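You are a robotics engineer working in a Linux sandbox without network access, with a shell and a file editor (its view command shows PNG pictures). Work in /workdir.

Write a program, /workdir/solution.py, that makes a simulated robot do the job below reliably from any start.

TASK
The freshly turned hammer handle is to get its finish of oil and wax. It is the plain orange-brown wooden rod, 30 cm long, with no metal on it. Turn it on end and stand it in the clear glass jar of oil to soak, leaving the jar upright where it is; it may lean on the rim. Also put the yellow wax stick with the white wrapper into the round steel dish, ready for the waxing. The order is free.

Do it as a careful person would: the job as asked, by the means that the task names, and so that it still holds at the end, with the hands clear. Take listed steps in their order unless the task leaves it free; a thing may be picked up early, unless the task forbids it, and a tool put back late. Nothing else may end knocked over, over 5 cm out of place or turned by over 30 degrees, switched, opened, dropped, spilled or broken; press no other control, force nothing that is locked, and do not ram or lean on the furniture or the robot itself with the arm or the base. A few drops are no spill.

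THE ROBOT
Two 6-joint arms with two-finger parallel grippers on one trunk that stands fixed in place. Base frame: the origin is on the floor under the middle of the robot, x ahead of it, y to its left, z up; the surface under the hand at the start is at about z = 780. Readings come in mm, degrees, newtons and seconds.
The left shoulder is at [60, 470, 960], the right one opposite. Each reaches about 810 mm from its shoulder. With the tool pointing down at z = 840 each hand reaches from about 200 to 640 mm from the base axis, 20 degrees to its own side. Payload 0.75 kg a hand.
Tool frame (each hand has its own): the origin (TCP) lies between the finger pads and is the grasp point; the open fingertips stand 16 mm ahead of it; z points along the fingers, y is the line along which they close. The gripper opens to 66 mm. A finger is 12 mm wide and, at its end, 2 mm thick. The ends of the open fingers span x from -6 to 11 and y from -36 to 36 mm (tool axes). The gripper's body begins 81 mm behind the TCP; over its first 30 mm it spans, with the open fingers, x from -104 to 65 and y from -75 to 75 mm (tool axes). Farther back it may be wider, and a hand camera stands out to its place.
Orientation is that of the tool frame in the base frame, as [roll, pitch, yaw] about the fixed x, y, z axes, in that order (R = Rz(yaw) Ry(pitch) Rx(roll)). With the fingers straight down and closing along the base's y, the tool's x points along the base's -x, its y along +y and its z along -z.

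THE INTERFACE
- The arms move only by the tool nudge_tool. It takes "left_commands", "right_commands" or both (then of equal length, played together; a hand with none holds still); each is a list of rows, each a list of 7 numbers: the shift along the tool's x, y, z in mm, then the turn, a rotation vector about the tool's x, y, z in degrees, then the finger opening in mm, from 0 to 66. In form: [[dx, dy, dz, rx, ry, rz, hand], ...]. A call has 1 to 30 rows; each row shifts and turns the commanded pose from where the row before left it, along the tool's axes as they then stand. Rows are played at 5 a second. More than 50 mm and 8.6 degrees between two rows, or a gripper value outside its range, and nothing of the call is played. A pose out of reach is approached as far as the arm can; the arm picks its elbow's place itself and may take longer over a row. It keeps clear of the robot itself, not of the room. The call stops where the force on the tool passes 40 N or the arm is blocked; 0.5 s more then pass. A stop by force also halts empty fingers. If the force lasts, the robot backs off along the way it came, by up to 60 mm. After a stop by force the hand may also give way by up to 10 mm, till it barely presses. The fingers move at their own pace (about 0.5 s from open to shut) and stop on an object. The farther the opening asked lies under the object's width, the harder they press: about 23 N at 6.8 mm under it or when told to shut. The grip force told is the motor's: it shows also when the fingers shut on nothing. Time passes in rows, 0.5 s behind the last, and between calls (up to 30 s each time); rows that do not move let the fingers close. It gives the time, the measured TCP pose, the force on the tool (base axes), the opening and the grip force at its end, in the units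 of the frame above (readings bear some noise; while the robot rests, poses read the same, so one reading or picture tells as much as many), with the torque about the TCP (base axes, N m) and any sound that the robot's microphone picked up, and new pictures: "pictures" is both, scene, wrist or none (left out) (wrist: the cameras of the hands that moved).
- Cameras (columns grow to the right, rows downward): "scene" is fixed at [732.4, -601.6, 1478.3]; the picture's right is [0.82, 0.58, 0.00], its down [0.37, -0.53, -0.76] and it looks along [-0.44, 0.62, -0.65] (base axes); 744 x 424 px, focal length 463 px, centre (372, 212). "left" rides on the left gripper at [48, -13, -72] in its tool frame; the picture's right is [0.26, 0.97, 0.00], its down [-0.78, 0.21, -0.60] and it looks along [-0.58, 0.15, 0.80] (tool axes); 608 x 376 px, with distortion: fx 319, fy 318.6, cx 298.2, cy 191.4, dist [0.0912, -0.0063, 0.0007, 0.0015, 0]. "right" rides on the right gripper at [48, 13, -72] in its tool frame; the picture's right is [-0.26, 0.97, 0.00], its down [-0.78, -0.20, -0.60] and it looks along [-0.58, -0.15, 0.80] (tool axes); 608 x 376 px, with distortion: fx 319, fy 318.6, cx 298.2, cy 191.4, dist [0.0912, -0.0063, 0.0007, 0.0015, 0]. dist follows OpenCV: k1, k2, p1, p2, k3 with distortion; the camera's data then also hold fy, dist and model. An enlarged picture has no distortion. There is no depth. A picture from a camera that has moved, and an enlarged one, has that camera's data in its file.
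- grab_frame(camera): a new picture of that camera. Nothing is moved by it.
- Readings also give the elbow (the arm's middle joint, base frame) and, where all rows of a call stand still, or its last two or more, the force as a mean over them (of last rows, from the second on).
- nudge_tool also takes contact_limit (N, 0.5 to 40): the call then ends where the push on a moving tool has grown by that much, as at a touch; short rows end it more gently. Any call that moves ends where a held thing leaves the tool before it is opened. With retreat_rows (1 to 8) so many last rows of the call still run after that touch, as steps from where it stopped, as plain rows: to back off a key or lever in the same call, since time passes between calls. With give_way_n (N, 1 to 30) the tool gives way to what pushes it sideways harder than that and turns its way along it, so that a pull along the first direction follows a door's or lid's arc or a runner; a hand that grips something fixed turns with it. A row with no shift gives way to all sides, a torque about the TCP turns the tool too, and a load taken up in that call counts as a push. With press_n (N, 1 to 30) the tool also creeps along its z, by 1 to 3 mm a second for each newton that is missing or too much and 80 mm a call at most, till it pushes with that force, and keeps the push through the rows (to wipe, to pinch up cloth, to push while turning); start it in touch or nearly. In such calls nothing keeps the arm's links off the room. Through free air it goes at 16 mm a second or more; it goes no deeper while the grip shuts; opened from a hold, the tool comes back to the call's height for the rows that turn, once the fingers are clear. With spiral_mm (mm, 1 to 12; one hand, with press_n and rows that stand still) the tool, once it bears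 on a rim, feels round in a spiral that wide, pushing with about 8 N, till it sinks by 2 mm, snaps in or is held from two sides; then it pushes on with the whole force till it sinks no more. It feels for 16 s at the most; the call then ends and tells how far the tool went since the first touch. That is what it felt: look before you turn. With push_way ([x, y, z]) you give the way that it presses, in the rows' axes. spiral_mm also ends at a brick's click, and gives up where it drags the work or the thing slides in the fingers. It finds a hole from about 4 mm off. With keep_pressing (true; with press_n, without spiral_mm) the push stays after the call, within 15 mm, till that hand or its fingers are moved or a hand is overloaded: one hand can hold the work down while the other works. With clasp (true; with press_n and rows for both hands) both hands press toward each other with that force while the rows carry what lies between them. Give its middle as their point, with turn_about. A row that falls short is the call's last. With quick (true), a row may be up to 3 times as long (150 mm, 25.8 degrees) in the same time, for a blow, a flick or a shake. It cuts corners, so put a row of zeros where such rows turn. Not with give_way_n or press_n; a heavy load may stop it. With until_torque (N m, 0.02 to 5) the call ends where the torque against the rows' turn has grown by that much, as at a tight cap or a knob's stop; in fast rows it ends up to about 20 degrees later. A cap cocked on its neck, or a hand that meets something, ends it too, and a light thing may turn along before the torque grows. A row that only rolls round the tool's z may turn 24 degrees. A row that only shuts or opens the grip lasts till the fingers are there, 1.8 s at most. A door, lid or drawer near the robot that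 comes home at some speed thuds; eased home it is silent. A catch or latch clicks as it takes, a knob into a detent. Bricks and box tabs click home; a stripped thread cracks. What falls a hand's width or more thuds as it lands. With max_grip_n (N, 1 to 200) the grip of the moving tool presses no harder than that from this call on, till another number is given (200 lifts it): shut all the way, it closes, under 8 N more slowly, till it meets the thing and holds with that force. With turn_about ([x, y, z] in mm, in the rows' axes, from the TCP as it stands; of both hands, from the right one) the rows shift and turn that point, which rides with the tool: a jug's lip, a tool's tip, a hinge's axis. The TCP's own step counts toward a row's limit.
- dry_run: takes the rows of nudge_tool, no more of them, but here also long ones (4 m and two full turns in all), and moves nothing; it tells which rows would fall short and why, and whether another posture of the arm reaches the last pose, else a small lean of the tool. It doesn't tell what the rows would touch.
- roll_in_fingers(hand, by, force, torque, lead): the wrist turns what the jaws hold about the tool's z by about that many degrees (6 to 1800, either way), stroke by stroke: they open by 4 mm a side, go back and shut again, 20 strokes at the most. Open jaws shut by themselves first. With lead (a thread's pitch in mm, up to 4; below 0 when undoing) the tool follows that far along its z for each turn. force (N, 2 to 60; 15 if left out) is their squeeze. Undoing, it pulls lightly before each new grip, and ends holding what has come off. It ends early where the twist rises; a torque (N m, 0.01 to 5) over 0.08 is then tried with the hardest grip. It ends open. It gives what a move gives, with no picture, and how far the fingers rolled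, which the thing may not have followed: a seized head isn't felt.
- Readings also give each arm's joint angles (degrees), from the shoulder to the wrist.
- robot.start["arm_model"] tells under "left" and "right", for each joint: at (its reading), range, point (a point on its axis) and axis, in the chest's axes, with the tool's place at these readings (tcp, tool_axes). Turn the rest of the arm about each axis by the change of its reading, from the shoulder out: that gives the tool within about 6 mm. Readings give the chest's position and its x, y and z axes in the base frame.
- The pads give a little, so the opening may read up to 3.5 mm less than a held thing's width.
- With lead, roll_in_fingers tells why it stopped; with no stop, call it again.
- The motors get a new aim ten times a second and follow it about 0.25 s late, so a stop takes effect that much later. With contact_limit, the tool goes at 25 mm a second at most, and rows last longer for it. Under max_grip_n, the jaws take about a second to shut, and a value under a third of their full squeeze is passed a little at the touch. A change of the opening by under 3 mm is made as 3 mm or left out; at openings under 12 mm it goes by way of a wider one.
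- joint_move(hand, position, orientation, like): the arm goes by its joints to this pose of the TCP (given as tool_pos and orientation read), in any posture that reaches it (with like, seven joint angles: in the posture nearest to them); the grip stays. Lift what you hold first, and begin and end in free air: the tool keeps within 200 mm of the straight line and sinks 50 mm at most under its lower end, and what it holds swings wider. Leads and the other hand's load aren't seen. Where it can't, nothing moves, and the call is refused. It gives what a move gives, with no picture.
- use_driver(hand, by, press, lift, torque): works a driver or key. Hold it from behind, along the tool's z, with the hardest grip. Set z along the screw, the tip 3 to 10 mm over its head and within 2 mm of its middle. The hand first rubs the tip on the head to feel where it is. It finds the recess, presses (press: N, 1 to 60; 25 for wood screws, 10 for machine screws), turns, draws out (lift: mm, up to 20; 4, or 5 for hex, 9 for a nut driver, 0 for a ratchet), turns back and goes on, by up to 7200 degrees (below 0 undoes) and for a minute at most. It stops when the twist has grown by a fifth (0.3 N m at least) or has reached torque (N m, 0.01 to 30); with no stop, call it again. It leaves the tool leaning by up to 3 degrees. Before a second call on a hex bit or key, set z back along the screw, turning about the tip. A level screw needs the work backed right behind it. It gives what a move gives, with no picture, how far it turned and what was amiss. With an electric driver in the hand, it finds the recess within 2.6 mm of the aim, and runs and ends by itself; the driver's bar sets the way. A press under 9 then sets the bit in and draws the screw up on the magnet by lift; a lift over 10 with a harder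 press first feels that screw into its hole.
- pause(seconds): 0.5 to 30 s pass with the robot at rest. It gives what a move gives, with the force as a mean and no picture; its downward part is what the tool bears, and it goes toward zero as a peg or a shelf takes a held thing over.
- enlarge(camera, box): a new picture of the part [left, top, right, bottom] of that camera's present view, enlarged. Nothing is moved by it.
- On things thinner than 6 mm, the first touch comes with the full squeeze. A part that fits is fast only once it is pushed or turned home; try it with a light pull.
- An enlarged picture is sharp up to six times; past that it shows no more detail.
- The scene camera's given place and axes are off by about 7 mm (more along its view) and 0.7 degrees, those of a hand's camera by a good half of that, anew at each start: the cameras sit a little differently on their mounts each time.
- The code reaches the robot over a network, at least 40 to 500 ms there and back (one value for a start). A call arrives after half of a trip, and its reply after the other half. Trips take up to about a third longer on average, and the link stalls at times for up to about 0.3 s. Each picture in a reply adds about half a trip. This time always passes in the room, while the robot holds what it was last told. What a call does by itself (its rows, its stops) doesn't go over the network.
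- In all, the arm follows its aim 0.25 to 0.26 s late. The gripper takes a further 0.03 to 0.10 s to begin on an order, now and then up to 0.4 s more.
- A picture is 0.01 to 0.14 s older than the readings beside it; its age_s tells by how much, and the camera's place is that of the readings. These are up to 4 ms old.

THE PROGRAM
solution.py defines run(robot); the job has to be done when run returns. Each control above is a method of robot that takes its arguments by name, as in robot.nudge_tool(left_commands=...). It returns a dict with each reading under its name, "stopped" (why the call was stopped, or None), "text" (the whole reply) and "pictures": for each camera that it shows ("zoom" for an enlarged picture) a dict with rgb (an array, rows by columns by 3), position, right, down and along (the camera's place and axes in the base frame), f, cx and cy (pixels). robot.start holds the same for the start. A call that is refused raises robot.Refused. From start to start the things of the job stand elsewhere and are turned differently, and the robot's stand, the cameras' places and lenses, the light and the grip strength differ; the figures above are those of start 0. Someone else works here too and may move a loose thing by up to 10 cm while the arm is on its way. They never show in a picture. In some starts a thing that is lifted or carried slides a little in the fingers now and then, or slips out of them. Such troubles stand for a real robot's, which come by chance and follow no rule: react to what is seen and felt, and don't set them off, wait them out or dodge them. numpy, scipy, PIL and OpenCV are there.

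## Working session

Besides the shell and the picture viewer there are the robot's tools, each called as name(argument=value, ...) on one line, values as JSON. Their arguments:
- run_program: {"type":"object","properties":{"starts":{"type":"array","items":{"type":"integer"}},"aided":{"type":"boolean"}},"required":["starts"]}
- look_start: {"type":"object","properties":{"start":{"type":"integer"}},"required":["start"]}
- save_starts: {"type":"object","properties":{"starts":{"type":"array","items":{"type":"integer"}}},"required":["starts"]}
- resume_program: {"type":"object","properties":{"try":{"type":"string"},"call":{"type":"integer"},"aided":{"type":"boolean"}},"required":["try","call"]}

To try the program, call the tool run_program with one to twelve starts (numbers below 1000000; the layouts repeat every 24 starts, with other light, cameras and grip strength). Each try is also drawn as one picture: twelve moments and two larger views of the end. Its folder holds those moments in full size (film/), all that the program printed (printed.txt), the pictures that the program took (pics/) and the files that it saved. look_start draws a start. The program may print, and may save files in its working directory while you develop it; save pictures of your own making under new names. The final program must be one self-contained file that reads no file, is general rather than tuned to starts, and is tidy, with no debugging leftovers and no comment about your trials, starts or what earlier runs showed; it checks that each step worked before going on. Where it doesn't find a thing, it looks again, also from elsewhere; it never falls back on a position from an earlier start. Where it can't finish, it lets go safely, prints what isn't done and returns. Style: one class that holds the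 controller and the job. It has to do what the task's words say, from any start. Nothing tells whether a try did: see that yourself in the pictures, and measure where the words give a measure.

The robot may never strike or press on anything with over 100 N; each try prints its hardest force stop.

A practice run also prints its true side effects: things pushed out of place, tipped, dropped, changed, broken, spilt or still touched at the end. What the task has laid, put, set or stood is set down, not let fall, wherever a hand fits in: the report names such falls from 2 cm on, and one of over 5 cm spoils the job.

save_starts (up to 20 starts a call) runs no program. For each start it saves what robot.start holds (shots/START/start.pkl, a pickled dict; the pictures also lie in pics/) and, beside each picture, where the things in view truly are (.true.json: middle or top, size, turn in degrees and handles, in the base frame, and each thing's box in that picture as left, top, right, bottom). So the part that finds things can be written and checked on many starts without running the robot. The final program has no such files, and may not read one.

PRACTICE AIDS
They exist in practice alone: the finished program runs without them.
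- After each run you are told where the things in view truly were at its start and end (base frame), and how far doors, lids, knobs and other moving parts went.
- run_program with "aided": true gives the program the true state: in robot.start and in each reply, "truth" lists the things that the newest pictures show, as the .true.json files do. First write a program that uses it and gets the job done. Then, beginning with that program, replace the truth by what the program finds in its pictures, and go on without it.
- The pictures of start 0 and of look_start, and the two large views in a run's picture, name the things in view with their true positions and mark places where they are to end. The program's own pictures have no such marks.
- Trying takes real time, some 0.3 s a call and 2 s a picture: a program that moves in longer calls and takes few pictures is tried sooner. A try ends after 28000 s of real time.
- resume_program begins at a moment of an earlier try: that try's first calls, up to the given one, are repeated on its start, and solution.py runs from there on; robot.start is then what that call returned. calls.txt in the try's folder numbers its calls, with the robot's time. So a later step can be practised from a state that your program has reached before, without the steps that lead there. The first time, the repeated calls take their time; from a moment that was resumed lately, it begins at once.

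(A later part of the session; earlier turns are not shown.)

```bash
cd /workdir/runs/039_start351 && sed -n 55,130p log.txt | cut -c1-260; grep -n -E "^ *7[0-9]" calls.txt | cut -c1-400
```

```text
   #48 push l [ 0.  0. 16.] [0. 0. 0.] got [-1.6  1.7  0.5] [0.6 0.4 0.1] F [ 1.7 -0.9  4.3] gap 23.9 z 823.9
   #49 fingers l 44 -> 44.1 0.1
   #50 push l [ 0.  0. 70.] [0. 0. 0.] got [-2.1  5.1 52. ] [2.2 1.6 0. ] F [ -1.5   0.8 -10. ] gap 44.1 z 875.9
   #51 push l [ 2.1 -5.1 18. ] [-2.2 -1.6 -0. ] got [ 2.5 -4.8 18. ] [-2.1 -1.5 -0. ] F [ 0.2  0.6 -8.7] gap 44.1 z 893.9
   #52 swing l [ 29.8 -27.6 108.3  -2.1 102.2   3.9] -> [ 0.2 -0.9 -0.3 -0.2 -0.2 -0.3] at [ 249.1  380.8 1104.1] gap 44.1 t 60.9
   #53 swing r [ 25.3 -27.7 105.4   1.8 102.8  -2.1] -> [ 0.2 -1.1 -0.1 -0.3 -0.5 -0. ] at [ 248.7 -380.4 1104.5] gap 66.1 t 62.9
[15] #55 in_vessel('scene', 'wax', 0) -> True: s:w 0.64/1.00 s:w 0.80/1.00 s:w 0.91/1.00
[16] #57 find('jar', None) -> None: s:j 0.77/1.00
      at [551.7 228.3 780. ] [100.   0.   0.] False
[17] #59 find('handle', None) -> None: s:h 0.91/1.00 s:h 0.52/1.00 s:h 0.28/1.00 s:h 0.27/1.00
      at [ 411.8 -115.   796.3] [ -1.4 100.    0. ] False
GRASP handle left at 15 tilt -20 lean -12 x1.0 flip 0 0.6s
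   #60 swing r [ 28.7 -32.1 111.   -1.5  97.9   5.5] -> [-0.4 -1.  -0.3  0.4  0.4 -0.6] at [ 247.5 -381.7 1104.9] gap 66.1 t 67.8
   #61 fingers l 58 -> 57.8 0.0
   #62 swing l [ 59.5  36.2  66.3  -1.4  47.1 -30.4] -> [-0.1 -1.7  0.6  0.   0.7  0.2] at [395.  -60.1 948.8] gap 57.8 t 71.5
[18] #65 refresh() -> False: s:d 0.65/1.00 s:j 0.77/1.00 s:h 0.92/1.00 s:h 0.47/1.00
   #66 push l [ -1.8  -0.1 -67.7] [ 4.9  2.6 -0.4] got [ -2.7  -0.4 -68.2] [ 4.8  2.1 -1. ] F [-10.6  18.1   1.5] gap 57.8 z 880.6
[19] #67 look({'handle': 17.5}, ['left'], True) -> True: l:h 0.86/0.69 l:d 0.00/0.00 l:d 0.00/0.00 l:d 0.00/0.00 l:j 0.00/0.00 l:j 0.00/0.00 l:j 0.00/0.00
      bias l [18.7  4.8  6.7] [ 0.8 -1.3 -2.1] r [15.   0.1 -4.1] [-1.2  3.2 -2.1]
   #68 push l [  9.6 -40.6 -39.4] [ 5.2  0.8 -1.3] got [ 10.4 -40.9 -40.8] [ 4.8  0.9 -1.2] F [-15.2  29.5   0.9] gap 57.8 z 840.6
[20] #69 look({'handle': 17.5}, ['left'], True) -> True: l:h 0.83/0.77 l:d 0.00/0.00 l:j 0.00/0.00
      bias l [18.1  7.2  4.7] [ 1.3 -2.1 -1.5] r [15.   0.1 -4.1] [-1.2  3.2 -2.1]
   #70 push l [  7.1  -8.3 -30.8] [-0. -0.  0.] got [  5.3  -9.4 -28.7] [ 0.1 -0.1 -0.2] F [-17.3  29.    3.2] gap 57.8 z 809.9
   #71 push l [ 1.8  1.1 -2.1] [-0. -0.  0.] got [1.7 0.9 0. ] [-0.  -0.1  0. ] F [-4.3  8.   5.3] gap 57.8 z 809.9
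   #72 fingers l 0 -> 23.2 33.2
   #73 push l [-11.6  -0.1  52. ] [-0.5 -0.2  0.7] got [-11.7   5.3  18.3] [2.2 1.1 0.7] F [ 12.1 -21.4  -8.1] gap 23.2 z 827.9
   #74 stopped: stopped in row 2 (left hand): the force on the tool passed its limit at 40 N (the readings
   #74 push l [ 0.1 -5.4 33.7] [-2.7 -1.3  0. ] got [ 0.1 -0.3  7.1] [-0.3 -0.2 -0.1] F [-0.4  0.6  0.9] gap 23.2 z 835.0
   #75 stopped: stopped in row 3 (left hand): the force on the tool passed its limit at 40 N (the readings
   #75 push l [ 0.  -5.1 26.6] [-2.4 -1.2  0.1] got [-2.  -0.9 -2.4] [-0.3 -0.1  0. ] F [-0.4 -0.9  0.6] gap 23.2 z 832.6
   #76 push l [ 2.  -4.2 29. ] [-2.1 -1.1  0.1] got [0.2 0.1 2.4] [ 0.2 -0.  -0. ] F [ -1.8   3.1 -10.5] gap 23.2 z 835.0
PUT
[21] #78 refresh() -> False: s:d 0.64/1.00 s:j 0.78/1.00
   #78 fingers r 66.0 -> 66.1 0.1
   #79 swing r [ 35.   24.8  68.8  32.8  60.8 -56.2] -> [-0.1 -2.1  1.3 -0.4  0.1 -0.1] at [ 481.1  -72.9 1043.6] gap 66.1 t 90.5
[22] #81 look({'jar': 18}, ['scene', 'right'], False) -> True: s:j 0.77/1.00 r:j 0.82/1.00 r:j 0.46/1.00 r:j 0.51/0.83
      bias l [18.1  7.2  4.7] [ 1.3 -2.1 -1.5] r [19.9 -1.7  7.2] [-1.2 -3.3  0.3]
      held [-9.3 -0.  17.5] axis [ 94.2  -0.  -33.6] rel [-151.8 -339.2   43.9] dir [-1.3 99.9  3.6]
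   #82 swing l [ 75.2  45.1  46.4 -23.4  81.7 -29.2] -> [-0.2  1.  -0.   0.5 -0.5 -0.3] at [301.9 -63.3 934.1] gap 23.2 t 93.3
   #83 swing l [ 57.   20.7  64.1 -67.4  88.6 -77.5] -> [ 0.2  0.6 -0.2  0.7  0.4  0.1] at [ 489.   178.7 1169.3] gap 23.2 t 95.1
   #84 swing l [ 50.1  31.8  66.2 -72.1  90.9 -81.6] -> [ 0.1 -2.   0.1  0.9 -0.5  0. ] at [ 537.3  220.9 1099.4] gap 23.2 t 96.2
[23] #86 look({'handle': 60, 'jar': 18}, ['scene', 'right'], False) -> True: s:h 0.98/0.88 s:j 0.78/0.92 r:h 0.86/0.65 r:j 0.81/0.96
      bias l [13.7 11.6  4.6] [1.9 3.  0.3] r [20.1 -4.8 12.5] [-1.6 -2.5  0.4]
      held [-29.1  -0.   19.2] axis [ 97.7  -0.  -21.4] rel [-10.5   3.8 286.9] dir [ 3.2  5.3 99.8]
      berth [  0.   0. 100.] cost [0.  0.5]
   #87 push l [ 9.5 -5.6 -0.4] [ 3.1 -1.8  0.4] got [ 9.  -4.3 -5.7] [ 3.7 -1.4  0.5] F [-14.9  17.9  -6. ] gap 23.2 z 1093.6
   #88 push l [ 1.9 -3.3  0. ] [-0. -0. -0.] got [ 2.4 -2.7 -1. ] [ 0.  0. -0.] F [-15.1  18.2  -5.2] gap 23.2 z 1092.6
[24] #90 look({'handle': 60, 'jar': 18}, ['scene', 'right'], False) -> True: s:h 0.97/0.86 s:j 0.77/0.87 r:h 0.91/0.67 r:j 0.82/0.96
      bias l [13.4 12.   4.6] [ 1.8  3.  -0.1] r [18.9 -4.9 10.2] [-1.3 -2.6  0.1]
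      held [-27.8  -0.   18.3] axis [ 97.7  -0.  -21.1] rel [  1.1  -1.3 282.9] dir [  0.5  -0.5 100. ]
      berth [  0.   0. 100.] cost [0.  0.5]
   #91 push l [ -0.4   0.6 -37.9] [-0. -0. -0.] got [ -0.5   1.2 -32.2] [-0.2 -0.5  0.7] F [ 2.3 -2.6  4.2] gap 23.2 z 1060.4
[25] #93 look({'handle': 24, 'jar': 18}, ['scene', 'right'], False) -> True: s:h 0.95/0.86 s:j 0.76/0.85 r:h 0.91/0.67 r:j 0.77/0.92
      bias l [11.8 13.6  4.6] [ 1.8  3.  -0.1] r [19.7 -1.5 13. ] [-1.4 -2.  -0.2]
      held [-28.8  -0.   18.8] axis [ 97.8  -0.  -21.1] rel [ -0.4   1.5 250.2] dir [ -0.4   0.  100. ]
      berth [  0.   0. 100.] cost [0.  0.6]
SET DOWN
   #94 push l [ -0.1  -1.5 -28. ] [ 0.  0. -0.] got [  0.6  -0.8 -28. ] [-0.  -0.  -0.1] F [ 1.9 -3.4  4. ] gap 23.2 z 1032.4
   #95 push l [ -0.8  -0.6 -28. ] [ 0.  0. -0.] got [ -1.5   0.6 -27.4] [0.  0.  0.2] F [ 1.8 -3.7  4.3] gap 23.2 z 1005.0
   #96 push l [ -0.  -0. -20.] [0. 0. 0.] got [  0.2  -0.2 -19.6] [-0.1 -0.1  0. ] F [ 1.5 -1.9  4.1] gap 23.2 z 985.4
   #97 push l [ -0.   -0.  -13.2] [0. 0. 0.] got [ -0.1   0.  -13.7] [-0.  -0.  -0.1] F [ 2.5 -3.7  3.6] gap 23.2 z 971.7
   #98 push l [-0. -0. -7.] [0. 0. 0.] got [-0.1 -0.2 -7.3] [ 0.  0. -0.] F [ 2.8 -3.   4.1] gap 23.2 z 964.4
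   #99 push l [-0. -0. -7.] [0. 0. 0.] got [ 0.   0.3 -1.8] [ 0.2 -0.4 -0.2] F [ 0.7 -3.5  7.6] gap 23.2 z 962.6
   #100 push l [0.  0.  9.2] [0. 0. 0.] got [ 0.  -0.2 -0.1] [ 0.1 -0.  -0. ] F [-1.   1.2  1.8] gap 23.2 z 962.5
   #101 fingers l 58 -> 58.1 0.0
   #102 push l [ 0.  0. 12.] [0. 0. 0.] got [-0.7  0.5  1.2] [1.1 0.9 0. ] F [-4.8  8.  -4.2] gap 58.1 z 963.7
   #103 push l [-61.2 -63.4  16.8] [-1.1 -0.9 -0. ] got [-59.3 -62.8  28.9] [-2.1 -1.8 -0.1] F [-9.7 20.1  0.2] gap 58.1 z 992.6
   #104 swing l [ 50.6  -3.6  94.2 -34.5  99.2 -27.8] -> [ 0.3 -0.3 -0.1 -0.3 -0.1 -0.3] at [ 352.8  316.2 1105.2] gap 58.1 t 127.0
   #105 swing l [ 32.2 -30.4 111.6  -2.2  96.    6.8] -> [ 0.3 -1.1 -0.2 -0.4  0.3 -0.5] at [ 247.4  382.2 1104.8] gap 58.1 t 128.6
   #106 swing r [ 29.5 -29.8 112.8  -1.2  99.1   4.6] -> [ 0.2 -1.  -0.2  0.2 -0.4 -0.3] at [ 248.7 -379.4 1104. ] gap 66.1 t 130.5
[26] #108 in_vessel('scene', 'wax', 0) -> True: s:w 0.64/1.00 s:w 0.80/1.00 s:w 0.93/1.00
[27] #110 in_vessel('scene', 'handle', 0) -> True: s:h 0.68/1.00 s:h 0.87/1.00
END 130.5 calls 111 real 166 cpu 26
70:70 79.1 s nudge_tool
71:71 80.2 s nudge_tool
72:72 81.9 s nudge_tool
73:73 83.6 s nudge_tool
74:74 84.7 s nudge_tool
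75:75 86.1 s nudge_tool
76:76 87.4 s nudge_tool
77:77 87.6 s enlarge
78:78 88.0 s enlarge
79:79 90.5 s joint_move
```

View /workdir/runs/039_start351/film.png

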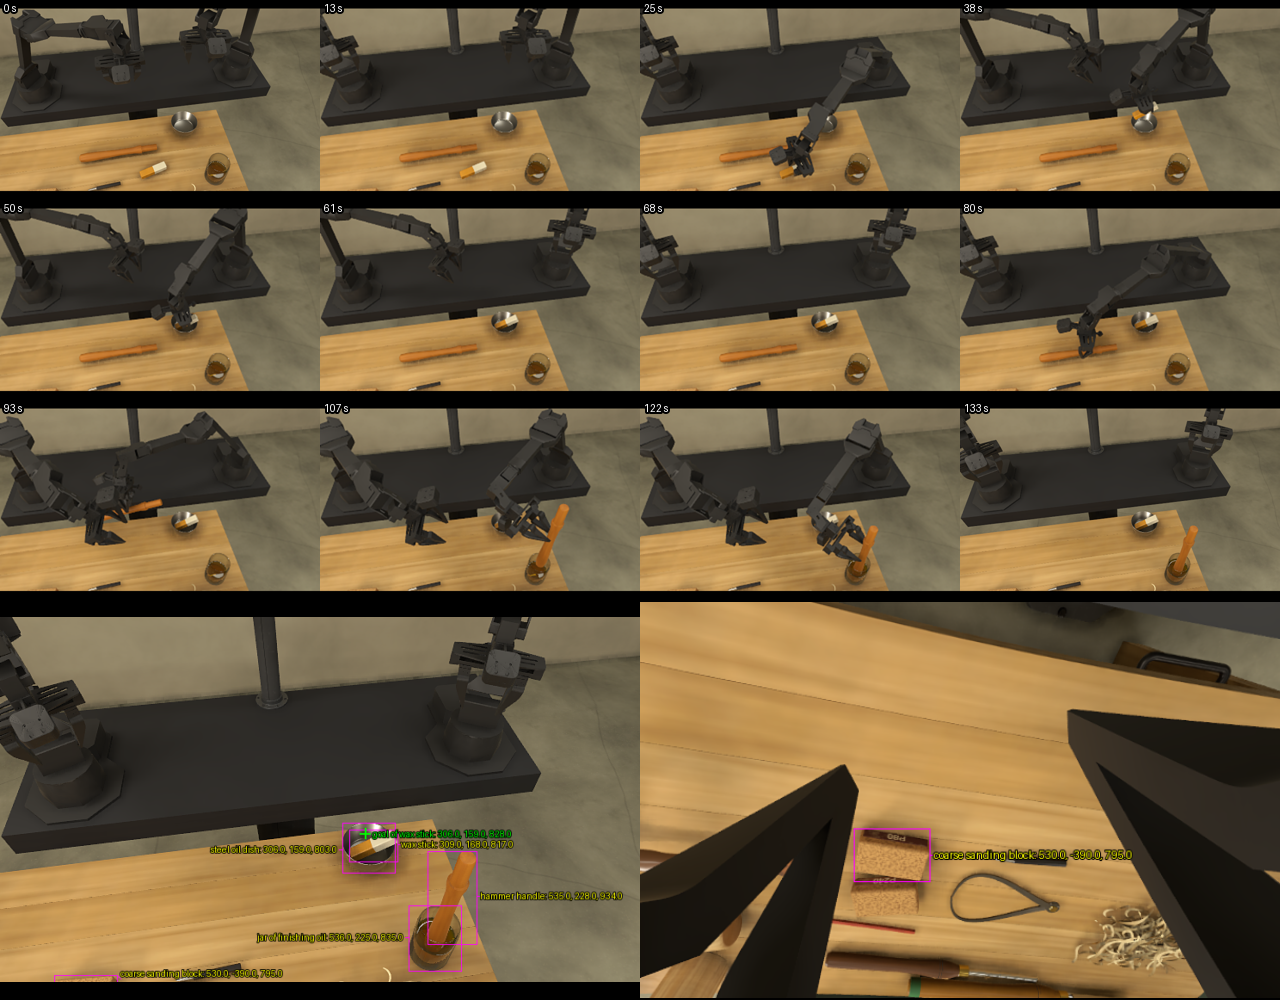

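```bash
cd /workdir/dev && sed -n 1,520p core.py
```

```text
"""Put the wax stick into the steel dish and stand the hammer handle in the jar of oil.

Things are found by fitting the outlines of their shapes to the pictures. Their places are kept
in the frame of the scene camera, and every look through a hand's camera tells anew where that
hand truly is in this frame. Lengths are in mm, angles in degrees unless named otherwise; a pose
is a 4 x 4 matrix.
"""
from itertools import combinations
from types import SimpleNamespace

import cv2
import numpy as np
from numpy.linalg import inv, norm
from scipy.linalg import block_diag
from scipy.spatial.transform import Rotation


# ------------------------------------------------------------------------------------ geometry

UP = np.array([0.0, 0.0, 1.0])


def unit(vector):
    return vector / norm(vector, axis=-1, keepdims=True)


def ramp(value, zero, one):
    return np.clip((value - zero) / (one - zero), 0, 1)


def grid(*ranges):
    """Every combination of the given values, as one flat array for each range."""
    return [values.ravel().astype(float) for values in np.meshgrid(*ranges, indexing='ij')]


def turn(axes, *angles):
    """Rotation matrices for turns about the moving axes, one after the other."""
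    result = np.eye(3)
    for axis, angle in zip(axes, map(np.radians, angles)):
        k, i, j = np.roll([0, 1, 2], -'XYZ'.index(axis))
        step = np.zeros(np.shape(angle) + (3, 3))
        step[..., k, k] = 1
        step[..., i, i] = step[..., j, j] = np.cos(angle)
        step[..., j, i], step[..., i, j] = np.sin(angle), -np.sin(angle)
        result = result @ step
    return result


def pose(position=(0, 0, 0), rotation=np.eye(3)):
    position = np.asarray(position, float)
    result = np.zeros(np.broadcast_shapes(position.shape[:-1], rotation.shape[:-2]) + (4, 4))
    result[..., :3, :3], result[..., :3, 3], result[..., 3, 3] = rotation, position, 1
    return result


def place(frame, points):
    """Points given in a frame, as seen from outside it."""
    return points @ np.swapaxes(frame[..., :3, :3], -1, -2) + frame[..., None, :3, 3]


def moved(frame, shift=(0, 0, 0), spin=(0, 0, 0)):
    """A pose shifted, and turned about its own origin by a rotation vector in radians."""
    return pose(frame[:3, 3] + shift, Rotation.from_rotvec(spin).as_matrix() @ frame[:3, :3])


def offset(frame, goal):
    """The shift and the spin that move a pose onto another."""
    spin = Rotation.from_matrix(goal[:3, :3] @ frame[:3, :3].T).as_rotvec()
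    return goal[:3, 3] - frame[:3, 3], spin


def disc(axis, radius, step):
    """A grid of shifts across an axis."""
    across = unit(np.cross(axis, [1, 0, 0] if abs(axis[0]) < 0.9 else [0, 1, 0]))
    a, b = grid(*[np.arange(-(radius // step), radius // step + 1) * step] * 2)
    return (np.outer(a, across) + np.outer(b, np.cross(axis, across)))[np.hypot(a, b) <= radius]


def rings(*profile):
    """Points on a body that is round about z, from (height, radius) pairs."""
    angle = np.linspace(0, 2 * np.pi, 48, endpoint=False)
    return np.vstack([np.c_[radius * np.cos(angle), radius * np.sin(angle), np.full(48, height)]
                      for height, radius in profile])


def bar(start, end, width, height):
    """Points on a bar along x with rounded edges."""
    corners = np.transpose(grid((start + 2, end - 2), (2 - width / 2, width / 2 - 2),
                                (2 - height / 2, height / 2 - 2)))
    ball = 2 * unit(np.delete(np.transpose(grid(*[(-1, 0, 1)] * 3)), 13, 0))
    return (corners[:, None] + ball).reshape(-1, 3)


# ---------------------------------------------------------------------------------- the things

TABLE = 780.0
ORANGE, YELLOW, WHITE, GREY, DARKER, BLACK, OIL = range(7)

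# A shape is a list of convex parts, each with the feature by which it stands out.
HANDLE_PROFILE = [[(-150, 9), (-146, 14.5), (-120, 17), (-80, 15.6), (-50, 14.2)],
                  [(-50, 14.2), (0, 11.8)], [(0, 11.8), (35, 11.9)], [(35, 11.9), (60, 12.8)],
                  [(60, 12.8), (80, 15.6), (90, 15.8)], [(90, 11.9), (148, 11.9), (150, 10)]]
SHAPES = {
    'handle': [(ORANGE, rings(*part)[:, [2, 0, 1]]) for part in HANDLE_PROFILE],
    'wax': [(WHITE, bar(-50.3, -1.5, 25.2, 22)), (YELLOW, bar(-1.5, 50, 25.2, 21.4))],
    'jar': [(OIL, rings((10, 34), (52, 34))), (DARKER, rings((2, 37), (95, 37), (110, 34.5)))],
    'dish': [(GREY, rings((44.5, 54.6), (45, 54.6))), (DARKER, rings((0, 45.5), (45, 54.6)))],
}
# The share of a shape's outline that has to be borne out by edges in the picture.
PROOF = {'handle': 0.7, 'wax': 0.6, 'jar': 0.5, 'dish': 0.42}
# Vessels have their origin on the table; sticks have it in their middle, with x along them.
# Fingers that shut further than firm hold a stick only by its edge.
VESSELS = {
    'jar': SimpleNamespace(height=110, floor=4, base=36, rim=34, leeway=5),
    'dish': SimpleNamespace(height=45, floor=5, base=44.5, rim=53.5, leeway=8),
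}
STICKS = {
    'wax': SimpleNamespace(vessel='dish', half=50, radius=15, rest=11, balance=0,
                           grips=(-26, -13, 0, 13, 26), opening=44, firm=19.5),
    'handle': SimpleNamespace(vessel='jar', half=150, radius=16, rest=16.3, balance=-16,
                              grips=(-45, -30, -15, 0, 15, 30), opening=58, firm=21.7),
}

# How far a pose may be from its guess: three shifts and three turns, in its own axes.
ON_TABLE = np.array([20, 20, 1, 0.7, 0.7, 10])
IN_VESSEL = np.array([6, 6, 6, 8, 8, 8])
IN_PICTURE = np.array([15, 15, 15, 8, 8, 8])
IN_HAND = {'wax': np.array([15, 12, 12, 3, 12, 6]), 'handle': np.array([25, 15, 15, 0.3, 10, 6])}
HAND_PLAY = np.array([10, 10, 10, 3, 3, 3])

# ----------------------------------------------------------------------------------- the robot

SIDE = {'left': 1.0, 'right': -1.0}
OTHER = {'left': 'right', 'right': 'left'}
SHOULDER = np.array([60.0, 470.0, 0.0])
UPPER_ARM, FOREARM, HAND, ELBOW_BEND = 305.9, 300.0, 199.8, 11.31
SAG = 2.2       # by about this much the shoulder stays under its command
JOINT_RANGE = np.array([[-175, -104, 2, -175, -105, -175], [175, 70, 178, 175, 126, 175]])
STAND_FRONT, STAND_TOP = 176.0, 833.0
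SIGHT = unit(np.array([-0.37, 0, 0.93]))       # the free line of sight between the fingers
WIDE = 66.0     # the fingers' widest opening
EMPTY = 15.0    # under this opening they hold nothing
PRESSING = 12.0     # an upward force, in N, that is more than the joints' friction

# The gripper as balls (x, y, z, radius) in the tool frame; a finger's y counts from its pad.
FINGER_BALLS = np.array([[2.5, 1, 11, 5], [3, 3, -3, 8], [5, 5, -20, 13], [7, 11, -40, 18],
                         [8, 14, -62, 22]])
BODY_BALLS = np.array([[x, y, -92, 21] for x in (-2, 22) for y in (-57, -28, 0, 28, 57)]
                      + [[55, -13, -82, 16], [55, 13, -82, 16], [-82, 0, -108, 33],
                         [-42, 0, -108, 27], [0, 0, -125, 38], [0, 0, -165, 38]])
LINK_BALLS = np.linspace(0, 1, 6)[:, None]

# A plan is taken if it costs less than EASY, and is carried on while it costs less than HARD.
EASY, HARD = 12.0, 45.0
TRIES = 8       # for each stick
OVER_SPOT = (55, 25)        # the heights from which a stick is laid on the table


class FinishingJob:
    """The controller and the job. A step that fails raises RuntimeError and is tried anew."""

    def __init__(self, robot):
        self.robot = robot
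        self.dice = np.random.default_rng(0)
        self.things = {}        # pose by name
        self.doubt = {}         # how far a thing may be from that pose
        self.done = set()       # sticks that were seen in their vessels
        self.dropped = set()    # sticks that fell from a height and were not taken up again
        self.load = None        # what is held, by which hand, and its pose in that hand
        self.tries = dict.fromkeys(STICKS, 0)
        self.overview = None    # a whole picture of the scene with the hands out of the way
        self.arms = {hand: SimpleNamespace(shift=np.zeros(3), twist=np.eye(3), located=False,
                                           usual=(np.zeros(3), np.eye(3)), opening=WIDE,
                                           way_out=None) for hand in SIDE}
        self.note(robot.start)
        pictures = robot.start['pictures']
        self.size = {camera: pictures[camera]['rgb'].shape[1::-1] for camera in pictures}
        self.lens = {camera: self.optics(pictures[camera]) for camera in pictures}
        self.wood = {camera: self.wood_hue(self.lens[camera], pictures[camera]['rgb'])
                     for camera in pictures}
        for hand, arm in self.arms.items():
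            arm.shoulder = robot.start['chest position'] + SHOULDER * [1, SIDE[hand], 1]
            arm.mount = inv(arm.reading) @ self.lens[hand].pose

    # --------------------------------------------------------------------------------- the job

    def run(self):
        for hand in SIDE:
            self.calibrate(hand)
        for _ in range(4 * TRIES):
            if self.attempt(self.advance):
                break
        else:
            self.attempt(self.give_up)
        for name, stick in STICKS.items():
            if name not in self.done:
                print(f'Not done: the {name} is not seen in the {stick.vessel}.')
            elif name in self.dropped:
                print(f'Not done as asked: the {name} fell into the {stick.vessel}.')
            else:
                print(f'Done: the {name} is in the {stick.vessel}.')

    def advance(self):
        """Take the job one move further, from whatever state; true when nothing is left."""
        if not self.load:
            self.survey()
            left = [name for name in STICKS if name not in self.done and self.tries[name] < TRIES]
            if not left:
                return True
            self.tries[left[0]] += 1
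            for name in (STICKS[left[0]].vessel, left[0]):
                if name not in self.things:
                    self.tries[left[0]] += 2
                    raise RuntimeError(f'the {name} is nowhere to be seen')
            self.pick(left[0])
        elif self.load.tries > 3:
            self.put_aside()
        if self.load:
            self.put()
        return False

    def attempt(self, step, *arguments):
        try:
            return step(*arguments)
        except (RuntimeError, self.robot.Refused) as setback:
            print(f'Setback: {setback}')
        try:
            self.back_out()
        except (RuntimeError, self.robot.Refused) as setback:
            print(f'Setback while backing out: {setback}')
        return False

    def pick(self, name):
        hand, grasp, flip = self.choose_grasp(name)
        arm, stages = self.arms[hand], self.approach(grasp)
        self.park(OTHER[hand])
        self.set_fingers(hand, STICKS[name].opening)
        self.arrive(hand, self.things[name] @ stages[0], flip, lift=5)
        if self.refresh():
            raise RuntimeError('something was moved')
        arm.way_out = self.things[name] @ stages[0]
        for stage, tolerance in ((stages[0], 5), (stages[1], 2.5)):
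            self.glide(hand, self.things[name] @ stage, tolerance)
            if not self.look({name: 16 + self.doubt[name]}, [hand], landmarks=True):
                raise RuntimeError(f'the {name} is not where it was')
        if self.strain(hand, self.things[name] @ stages[1:], name)[0][flip] > HARD:
            raise RuntimeError(f'this way to the {name} is too tight')
        deeper = min(2 * (self.tries[name] - 1), 8)     # with each new try, till the table stops it
        self.glide(hand, moved(self.things[name] @ grasp, -UP * deeper), 2.5, gentle=True,
                   headroom=0, spare=6 + deeper)
        self.set_fingers(hand, 0)
        if not (STICKS[name].firm if self.tries[name] < TRIES / 2 else EMPTY) < arm.gap < 36:
            self.set_fingers(hand, STICKS[name].opening)
            raise RuntimeError(f'the fingers got no good hold of the {name}')
        held = self.centred(inv(self.tool(hand)) @ self.things[name])
        self.load = SimpleNamespace(name=name, hand=hand, held=held, tries=0)
        self.dropped.discard(name)
        arm.way_out = self.things[name] @ stages[-1]
        self.back_out()

    @staticmethod
    def centred(held):
        """The nearest pose of a stick that lies flat between the fingers."""
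        along, across = unit(held[:3, 0] * [1, 0, 1]), np.array([0, np.sign(held[1, 1]), 0])
        return pose(held[:3, 3] * [1, 0, 1], np.c_[along, across, np.cross(along, across)])

    def put(self):
        """Set the load down in its vessel or, if that is out of reach, where the other hand can."""
        name, hand = self.load.name, self.load.hand
        self.load.tries += 1
        self.refresh()
        if STICKS[name].vessel not in self.things:
            self.find(STICKS[name].vessel)
        berths = self.berths(name)
        cost = self.carry_cost(hand, self.load.held, self.arms[hand].joints, name, berths)
        if cost.min() > EASY:
            relay, *spot = self.choose_spot(onward=True)
            if relay < min(cost.min(), HARD):
                return self.lay_down(*spot)
        if cost.min() > HARD:
            raise RuntimeError(f'the {hand} hand cannot bring the {name} any further')
        flip, index = np.unravel_index(cost.argmin(), cost.shape)
        self.insert(self.descent(self.load.held, berths)[index], flip)

    def insert(self, stages, flip):
        """Bring the load over its vessel, line it up by sight and lower it in."""
        name, hand = self.load.name, self.load.hand
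        vessel, watcher = STICKS[name].vessel, OTHER[hand]
        cameras, planned = ['scene', watcher], self.things[vessel]

        def check_vessel():
            if norm(offset(planned, self.things[vessel])[0]) > 25:
                raise RuntimeError(f'the {vessel} was moved')

        self.watch(watcher, vessel, stages, flip)
        if not self.look({vessel: 18}, cameras):
            self.find(vessel)
            check_vessel()
            self.watch(watcher, vessel, stages, flip)
        self.arrive(hand, stages[0], flip, lift=0.7)
        for stage, slack, rise, headroom in ((0, 60, 30, 45), (1, 24, 70, 15)):
            for leeway in VESSELS[vessel].leeway + np.array([0, 1, 3, 5]):
                self.arms[hand].way_out = moved(self.tool(hand), UP * rise)
                if not self.look({name: slack, vessel: 18}, cameras + [hand] * (name == 'wax')):
                    self.seek_load_and_vessel()
                    raise RuntimeError(f'the {name} or the {vessel} was not where expected')
                check_vessel()
                stages, foot = self.nearest_berth()
                ends = np.array([foot, foot / 3])
                miss = place(stages[stage] @ self.load.held, ends) - place(self.things[name], ends)
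                if norm(miss[:, :2], axis=1).max() < leeway:
                    break
                self.glide(hand, stages[stage], 2, foot, gentle=stage > 0, headroom=headroom)
            else:
                raise RuntimeError(f'the {name} would not line up with the {vessel}')
            if stage == 0:
                self.glide(hand, stages[1], 3, foot, gentle=True)
        self.set_down(stages[2], foot)
        self.done.add(name)

    def lay_down(self, spot, foot, flip):
        name, hand = self.load.name, self.load.hand
        goal = SimpleNamespace(poses=spot, heights=OVER_SPOT, retreat=0)
        stages = self.descent(self.load.held, goal)
        self.park(OTHER[hand])
        self.arrive(hand, stages[0], flip)
        self.arms[hand].way_out = stages[0]
        self.set_down(stages[2], foot)
        self.things.pop(name)

    def set_down(self, goal, foot):
        """Lower the load until it is felt to rest, let go and draw the hand away."""
        name, hand = self.load.name, self.load.hand

        def height():
            return (place(self.things[name], foot) - place(goal @ self.load.held, foot))[0, 2]

        while height() > 55:
            self.glide(hand, moved(goal, UP * (height() - 28)), 3, foot, gentle=True)
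        self.sink(hand, height())
        if height() > 15:
            raise RuntimeError(f'the {name} caught on something on its way down')
        self.let_go()

    def let_go(self):
        """Open the fingers and take them off the load: upward, or backward from one that stands."""
        name, hand = self.load.name, self.load.hand
        standing = abs(self.things[name][2, 0]) > 0.9
        self.load = None
        self.set_fingers(hand, STICKS[name].opening)
        tool = self.tool(hand)
        self.arms[hand].way_out = tool @ pose([0, 0, -90]) if standing else moved(tool, UP * 70)
        if standing:
            self.push(hand, UP * 12)        # takes up the arm's slack, so that it does not sink
        self.back_out()

    def back_out(self):
        """Take the hands back the way they came in between things."""
        for hand, arm in self.arms.items():
            if arm.opening < EMPTY and not (self.load and self.load.hand == hand):
                self.set_fingers(hand, STICKS['wax'].opening)
            if arm.way_out is not None:
                self.withdraw(hand, arm.way_out)
                arm.way_out = None

    def put_aside(self):
        """Set the load down safely: on a bare spot if there is a way, else where it hangs."""
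        if self.load.tries < 6:
            self.load.tries += 1
            cost, *spot = self.choose_spot(onward=False)
            if cost < HARD:
                return self.lay_down(*spot)
        name, hand = self.load.name, self.load.hand
        self.sink(hand, self.over_table(*self.load_balls(self.tool(hand))).min())
        self.let_go()
        self.forget(name)

    def forget(self, name):
        """Give up the place of a stick that has left the fingers; note if it had far to fall."""
        if self.things.pop(name)[2, 3] > TABLE + 75:
            self.dropped.add(name)

    def give_up(self):
        if self.load:
            self.put_aside()
        self.survey()

    # -------------------------------------------------------------------------------- planning

    def choose_grasp(self, name):
        """The hand, grasp and wrist posture for the stick: straight to its vessel if possible."""
        self.paint(self.overview.bare, 1, self.overview, SHAPES[name], self.things[name], 5)
        plans = [self.plan(hand, name, self.things[name], self.berths(name)) for hand in SIDE]
        if min(plan[0] for plan in plans) > EASY:
            for hand in SIDE:
                cost, *grasp = self.plan(hand, name, self.things[name])
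                plans.append((cost + EASY, *grasp))
        cost, *grasp = min(plans, key=lambda plan: plan[0])
        if cost > HARD:
            raise RuntimeError(f'no hand can get at the {name}')
        return grasp

    def choose_spot(self, onward):
        """Cost, pose, foot and wrist posture for laying the load on a bare part of the table.

        With onward, the cost of taking it from there to its vessel counts too.
        """
        name, hand = self.load.name, self.load.hand
        spots = self.bare_spots(name)
        cost = self.carry_cost(hand, self.load.held, self.arms[hand].joints, name, spots)
        flips, cost = cost.argmin(0), cost.min(0)
        if onward:
            berths, vessel = self.berths(name), self.things[STICKS[name].vessel][:3, 3]
            taker = min(SIDE, key=lambda side: norm(self.arms[side].shoulder - vessel))
            way = norm(spots.poses[:, :3, 3] - self.arms[taker].shoulder, axis=1)
            total = np.full(len(cost), np.inf)
            for count, index in enumerate(np.argsort(cost + way / 25)[:48]):
                total[index] = cost[index] + self.plan(taker, name, spots.poses[index], berths)[0]
                if count > 10 and total.min() < EASY:
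                    break
            cost = total
        index = cost.argmin()
        return cost[index], spots.poses[index], spots.feet[index], flips[index]

    def plan(self, hand, name, lying, goals=None):
        """Cost, hand, grasp and wrist posture of the best way to take a stick to some goal."""
        grasps, liking = self.grasps(name)
        stages = lying @ self.approach(grasps)
        cost, joints = self.strain(hand, stages, name, lying, alone=True)
        # After a failure, chance has a say, so that the same mistake is not made again.
        chance = np.clip(3 * (self.tries[name] - 2), 0, 9)
        litter = self.litter(lying @ pose(grasps[:, :3, 3] * [1, 0, 0]), 28, name)
        cost = cost + liking + 25 * (litter - litter.min()) + self.dice.random(cost.shape) * chance
        if goals:
            best = np.unravel_index(np.argsort(cost, None)[:60], cost.shape)
            onward = self.carry_cost(hand, inv(grasps[best[1]])[:, None],
                                     joints[best][:, None, -1], name, goals)
            total = cost[best] + onward.min((0, 2))
            cost = np.full_like(cost, np.inf)
            cost[best] = total
        flip, index = np.unravel_index(cost.argmin(), cost.shape)
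        return cost.min(), hand, grasps[index], flip

    @staticmethod
    def grasps(name):
        """Tool poses in the frame of a lying stick, with the fingertips just off the table."""
        stick = STICKS[name]
        along, lean, tilt, side = grid(stick.grips, (-12, 0, 12), range(-50, 51, 10), (0, 180))
        rotation = turn('XYZ', lean, 180 + tilt, side)
        tips = np.transpose(grid((-2, 7.5), (-stick.opening / 2 - 2, stick.opening / 2 + 2), [16]))
        height = 4 - stick.rest - (tips @ rotation[:, 2].T).min(0)
        position = np.c_[along, -height * np.tan(np.radians(lean)), height]
        grazing = 2 * ramp(rotation[:, 2] @ SIGHT, -0.75, -0.3)
        liking = (tilt / 45) ** 2 + (lean / 7) ** 2 + ((along - stick.balance) / 28) ** 2 + grazing
        return pose(position, rotation), liking

    @staticmethod
    def approach(grasp):
        """Two poses from which the hand's camera sees the grasp, the grasp itself and the lift."""
        up = np.cross([1, 0, 0], grasp[..., :3, 1])
        up = up * np.sign(up[..., 2:])
        slant = np.degrees(np.arccos(-(up * (grasp[..., :3, :3] @ SIGHT)).sum(-1)))
        looking = grasp @ pose(rotation=turn('Y', (slant - 40).clip(0)))
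        across_sight = looking[..., :3, :3] @ np.cross([0, 1, 0], SIGHT)
        stages = []
        for height in (75, 35):
            back = -(height * (up * across_sight).sum(-1) + 17.5) / across_sight[..., 0]
            shift = height * up + np.clip(back, -90, 90)[..., None] * [1, 0, 0]
            stages.append(pose(shift) @ looking)
        return np.stack(stages + [grasp, pose(55 * up) @ grasp], -3)

    def berths(self, name, fine=False):
        """Poses for a stick in its vessel, either end down, and the point that touches down."""
        stick = STICKS[name]
        vessel, middle = VESSELS[stick.vessel], self.things[stick.vessel][:3, 3]
        headings = range(0, 360, 5 if fine else 15)
        if name == 'handle':
            end, heading, slope = grid((1, -1), headings, [90])
            under, aside, retreat, liking = 0, 0, 90, 0.5 * (end < 0)
        else:
            # The wax is longer than the dish's floor is wide: it lies aslant, up against the rim.
            end, heading, slope = grid((1, -1), headings, range(31, 50, 3) if fine else (34, 44))
            under, aside, retreat = stick.rest, 26, 0
            liking = 0.7 * ramp(slope, 34, 44) + (end < 0)      # white is hard to see on steel
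        rotation = turn('ZY', heading, end * slope)
        feet = np.c_[end * stick.half, 0 * end, np.full_like(end, -under)]
        landing = middle + UP * vessel.floor + turn('Z', heading)[..., 0] * (end * aside)[:, None]
        depth = vessel.height - vessel.floor
        return SimpleNamespace(poses=pose(landing - (rotation @ feet[..., None])[..., 0], rotation),
                               feet=feet, liking=liking, heights=(depth + 25, depth - 15),
                               retreat=retreat)

    def nearest_berth(self):
        """The stages and the foot for putting the load in with little turning from how it hangs."""
        name, hand = self.load.name, self.load.hand
        berths = self.berths(name, fine=True)
        hanging = self.things[name][:3, :3]
        turning = Rotation.from_matrix(berths.poses[:, :3, :3] @ hanging.T).magnitude()
        near = np.argsort(turning)[:16 if name == 'handle' else 70]
        stages = self.descent(self.load.held, berths)[near]
        cost, joints = self.strain(hand, stages, name)
        travel = abs(joints[:, :, 0] - self.arms[hand].joints).sum(-1)
        cost[travel > 130] = np.inf
        total = (np.maximum(cost, EASY / 2) + travel / 30 + (np.degrees(turning[near]) / 10) ** 2
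                 + berths.liking[near])
        flip, index = np.unravel_index(total.argmin(), total.shape)
        if cost[flip, index] > HARD:
            raise RuntimeError(f'this way into the {STICKS[name].vessel} is too tight')
        return stages[index], berths.feet[near[index]]

    def bare_spots(self, name):
        """Poses for a stick on parts of the table where the scene's picture shows only wood."""
        stick = STICKS[name]
        x, y, heading = grid(range(300, 561, 40), range(-280, 281, 40), range(0, 360, 30))
        poses = pose(np.c_[x, y, np.full_like(x, TABLE + stick.rest)], turn('Z', heading))
        room = self.room(*self.stick_balls(name, poses), name).min(1)
        fitness = (1 - self.litter(poses, stick.half + 15, name)) * (room > 35)
        poses = poses[fitness > min(0.98, fitness.max() - 0.01)]
        return SimpleNamespace(poses=poses, feet=np.tile(-UP * stick.rest, (len(poses), 1)),
                               liking=1.5 * ramp(poses[:, 0, 3], 380, 300), heights=OVER_SPOT,
```

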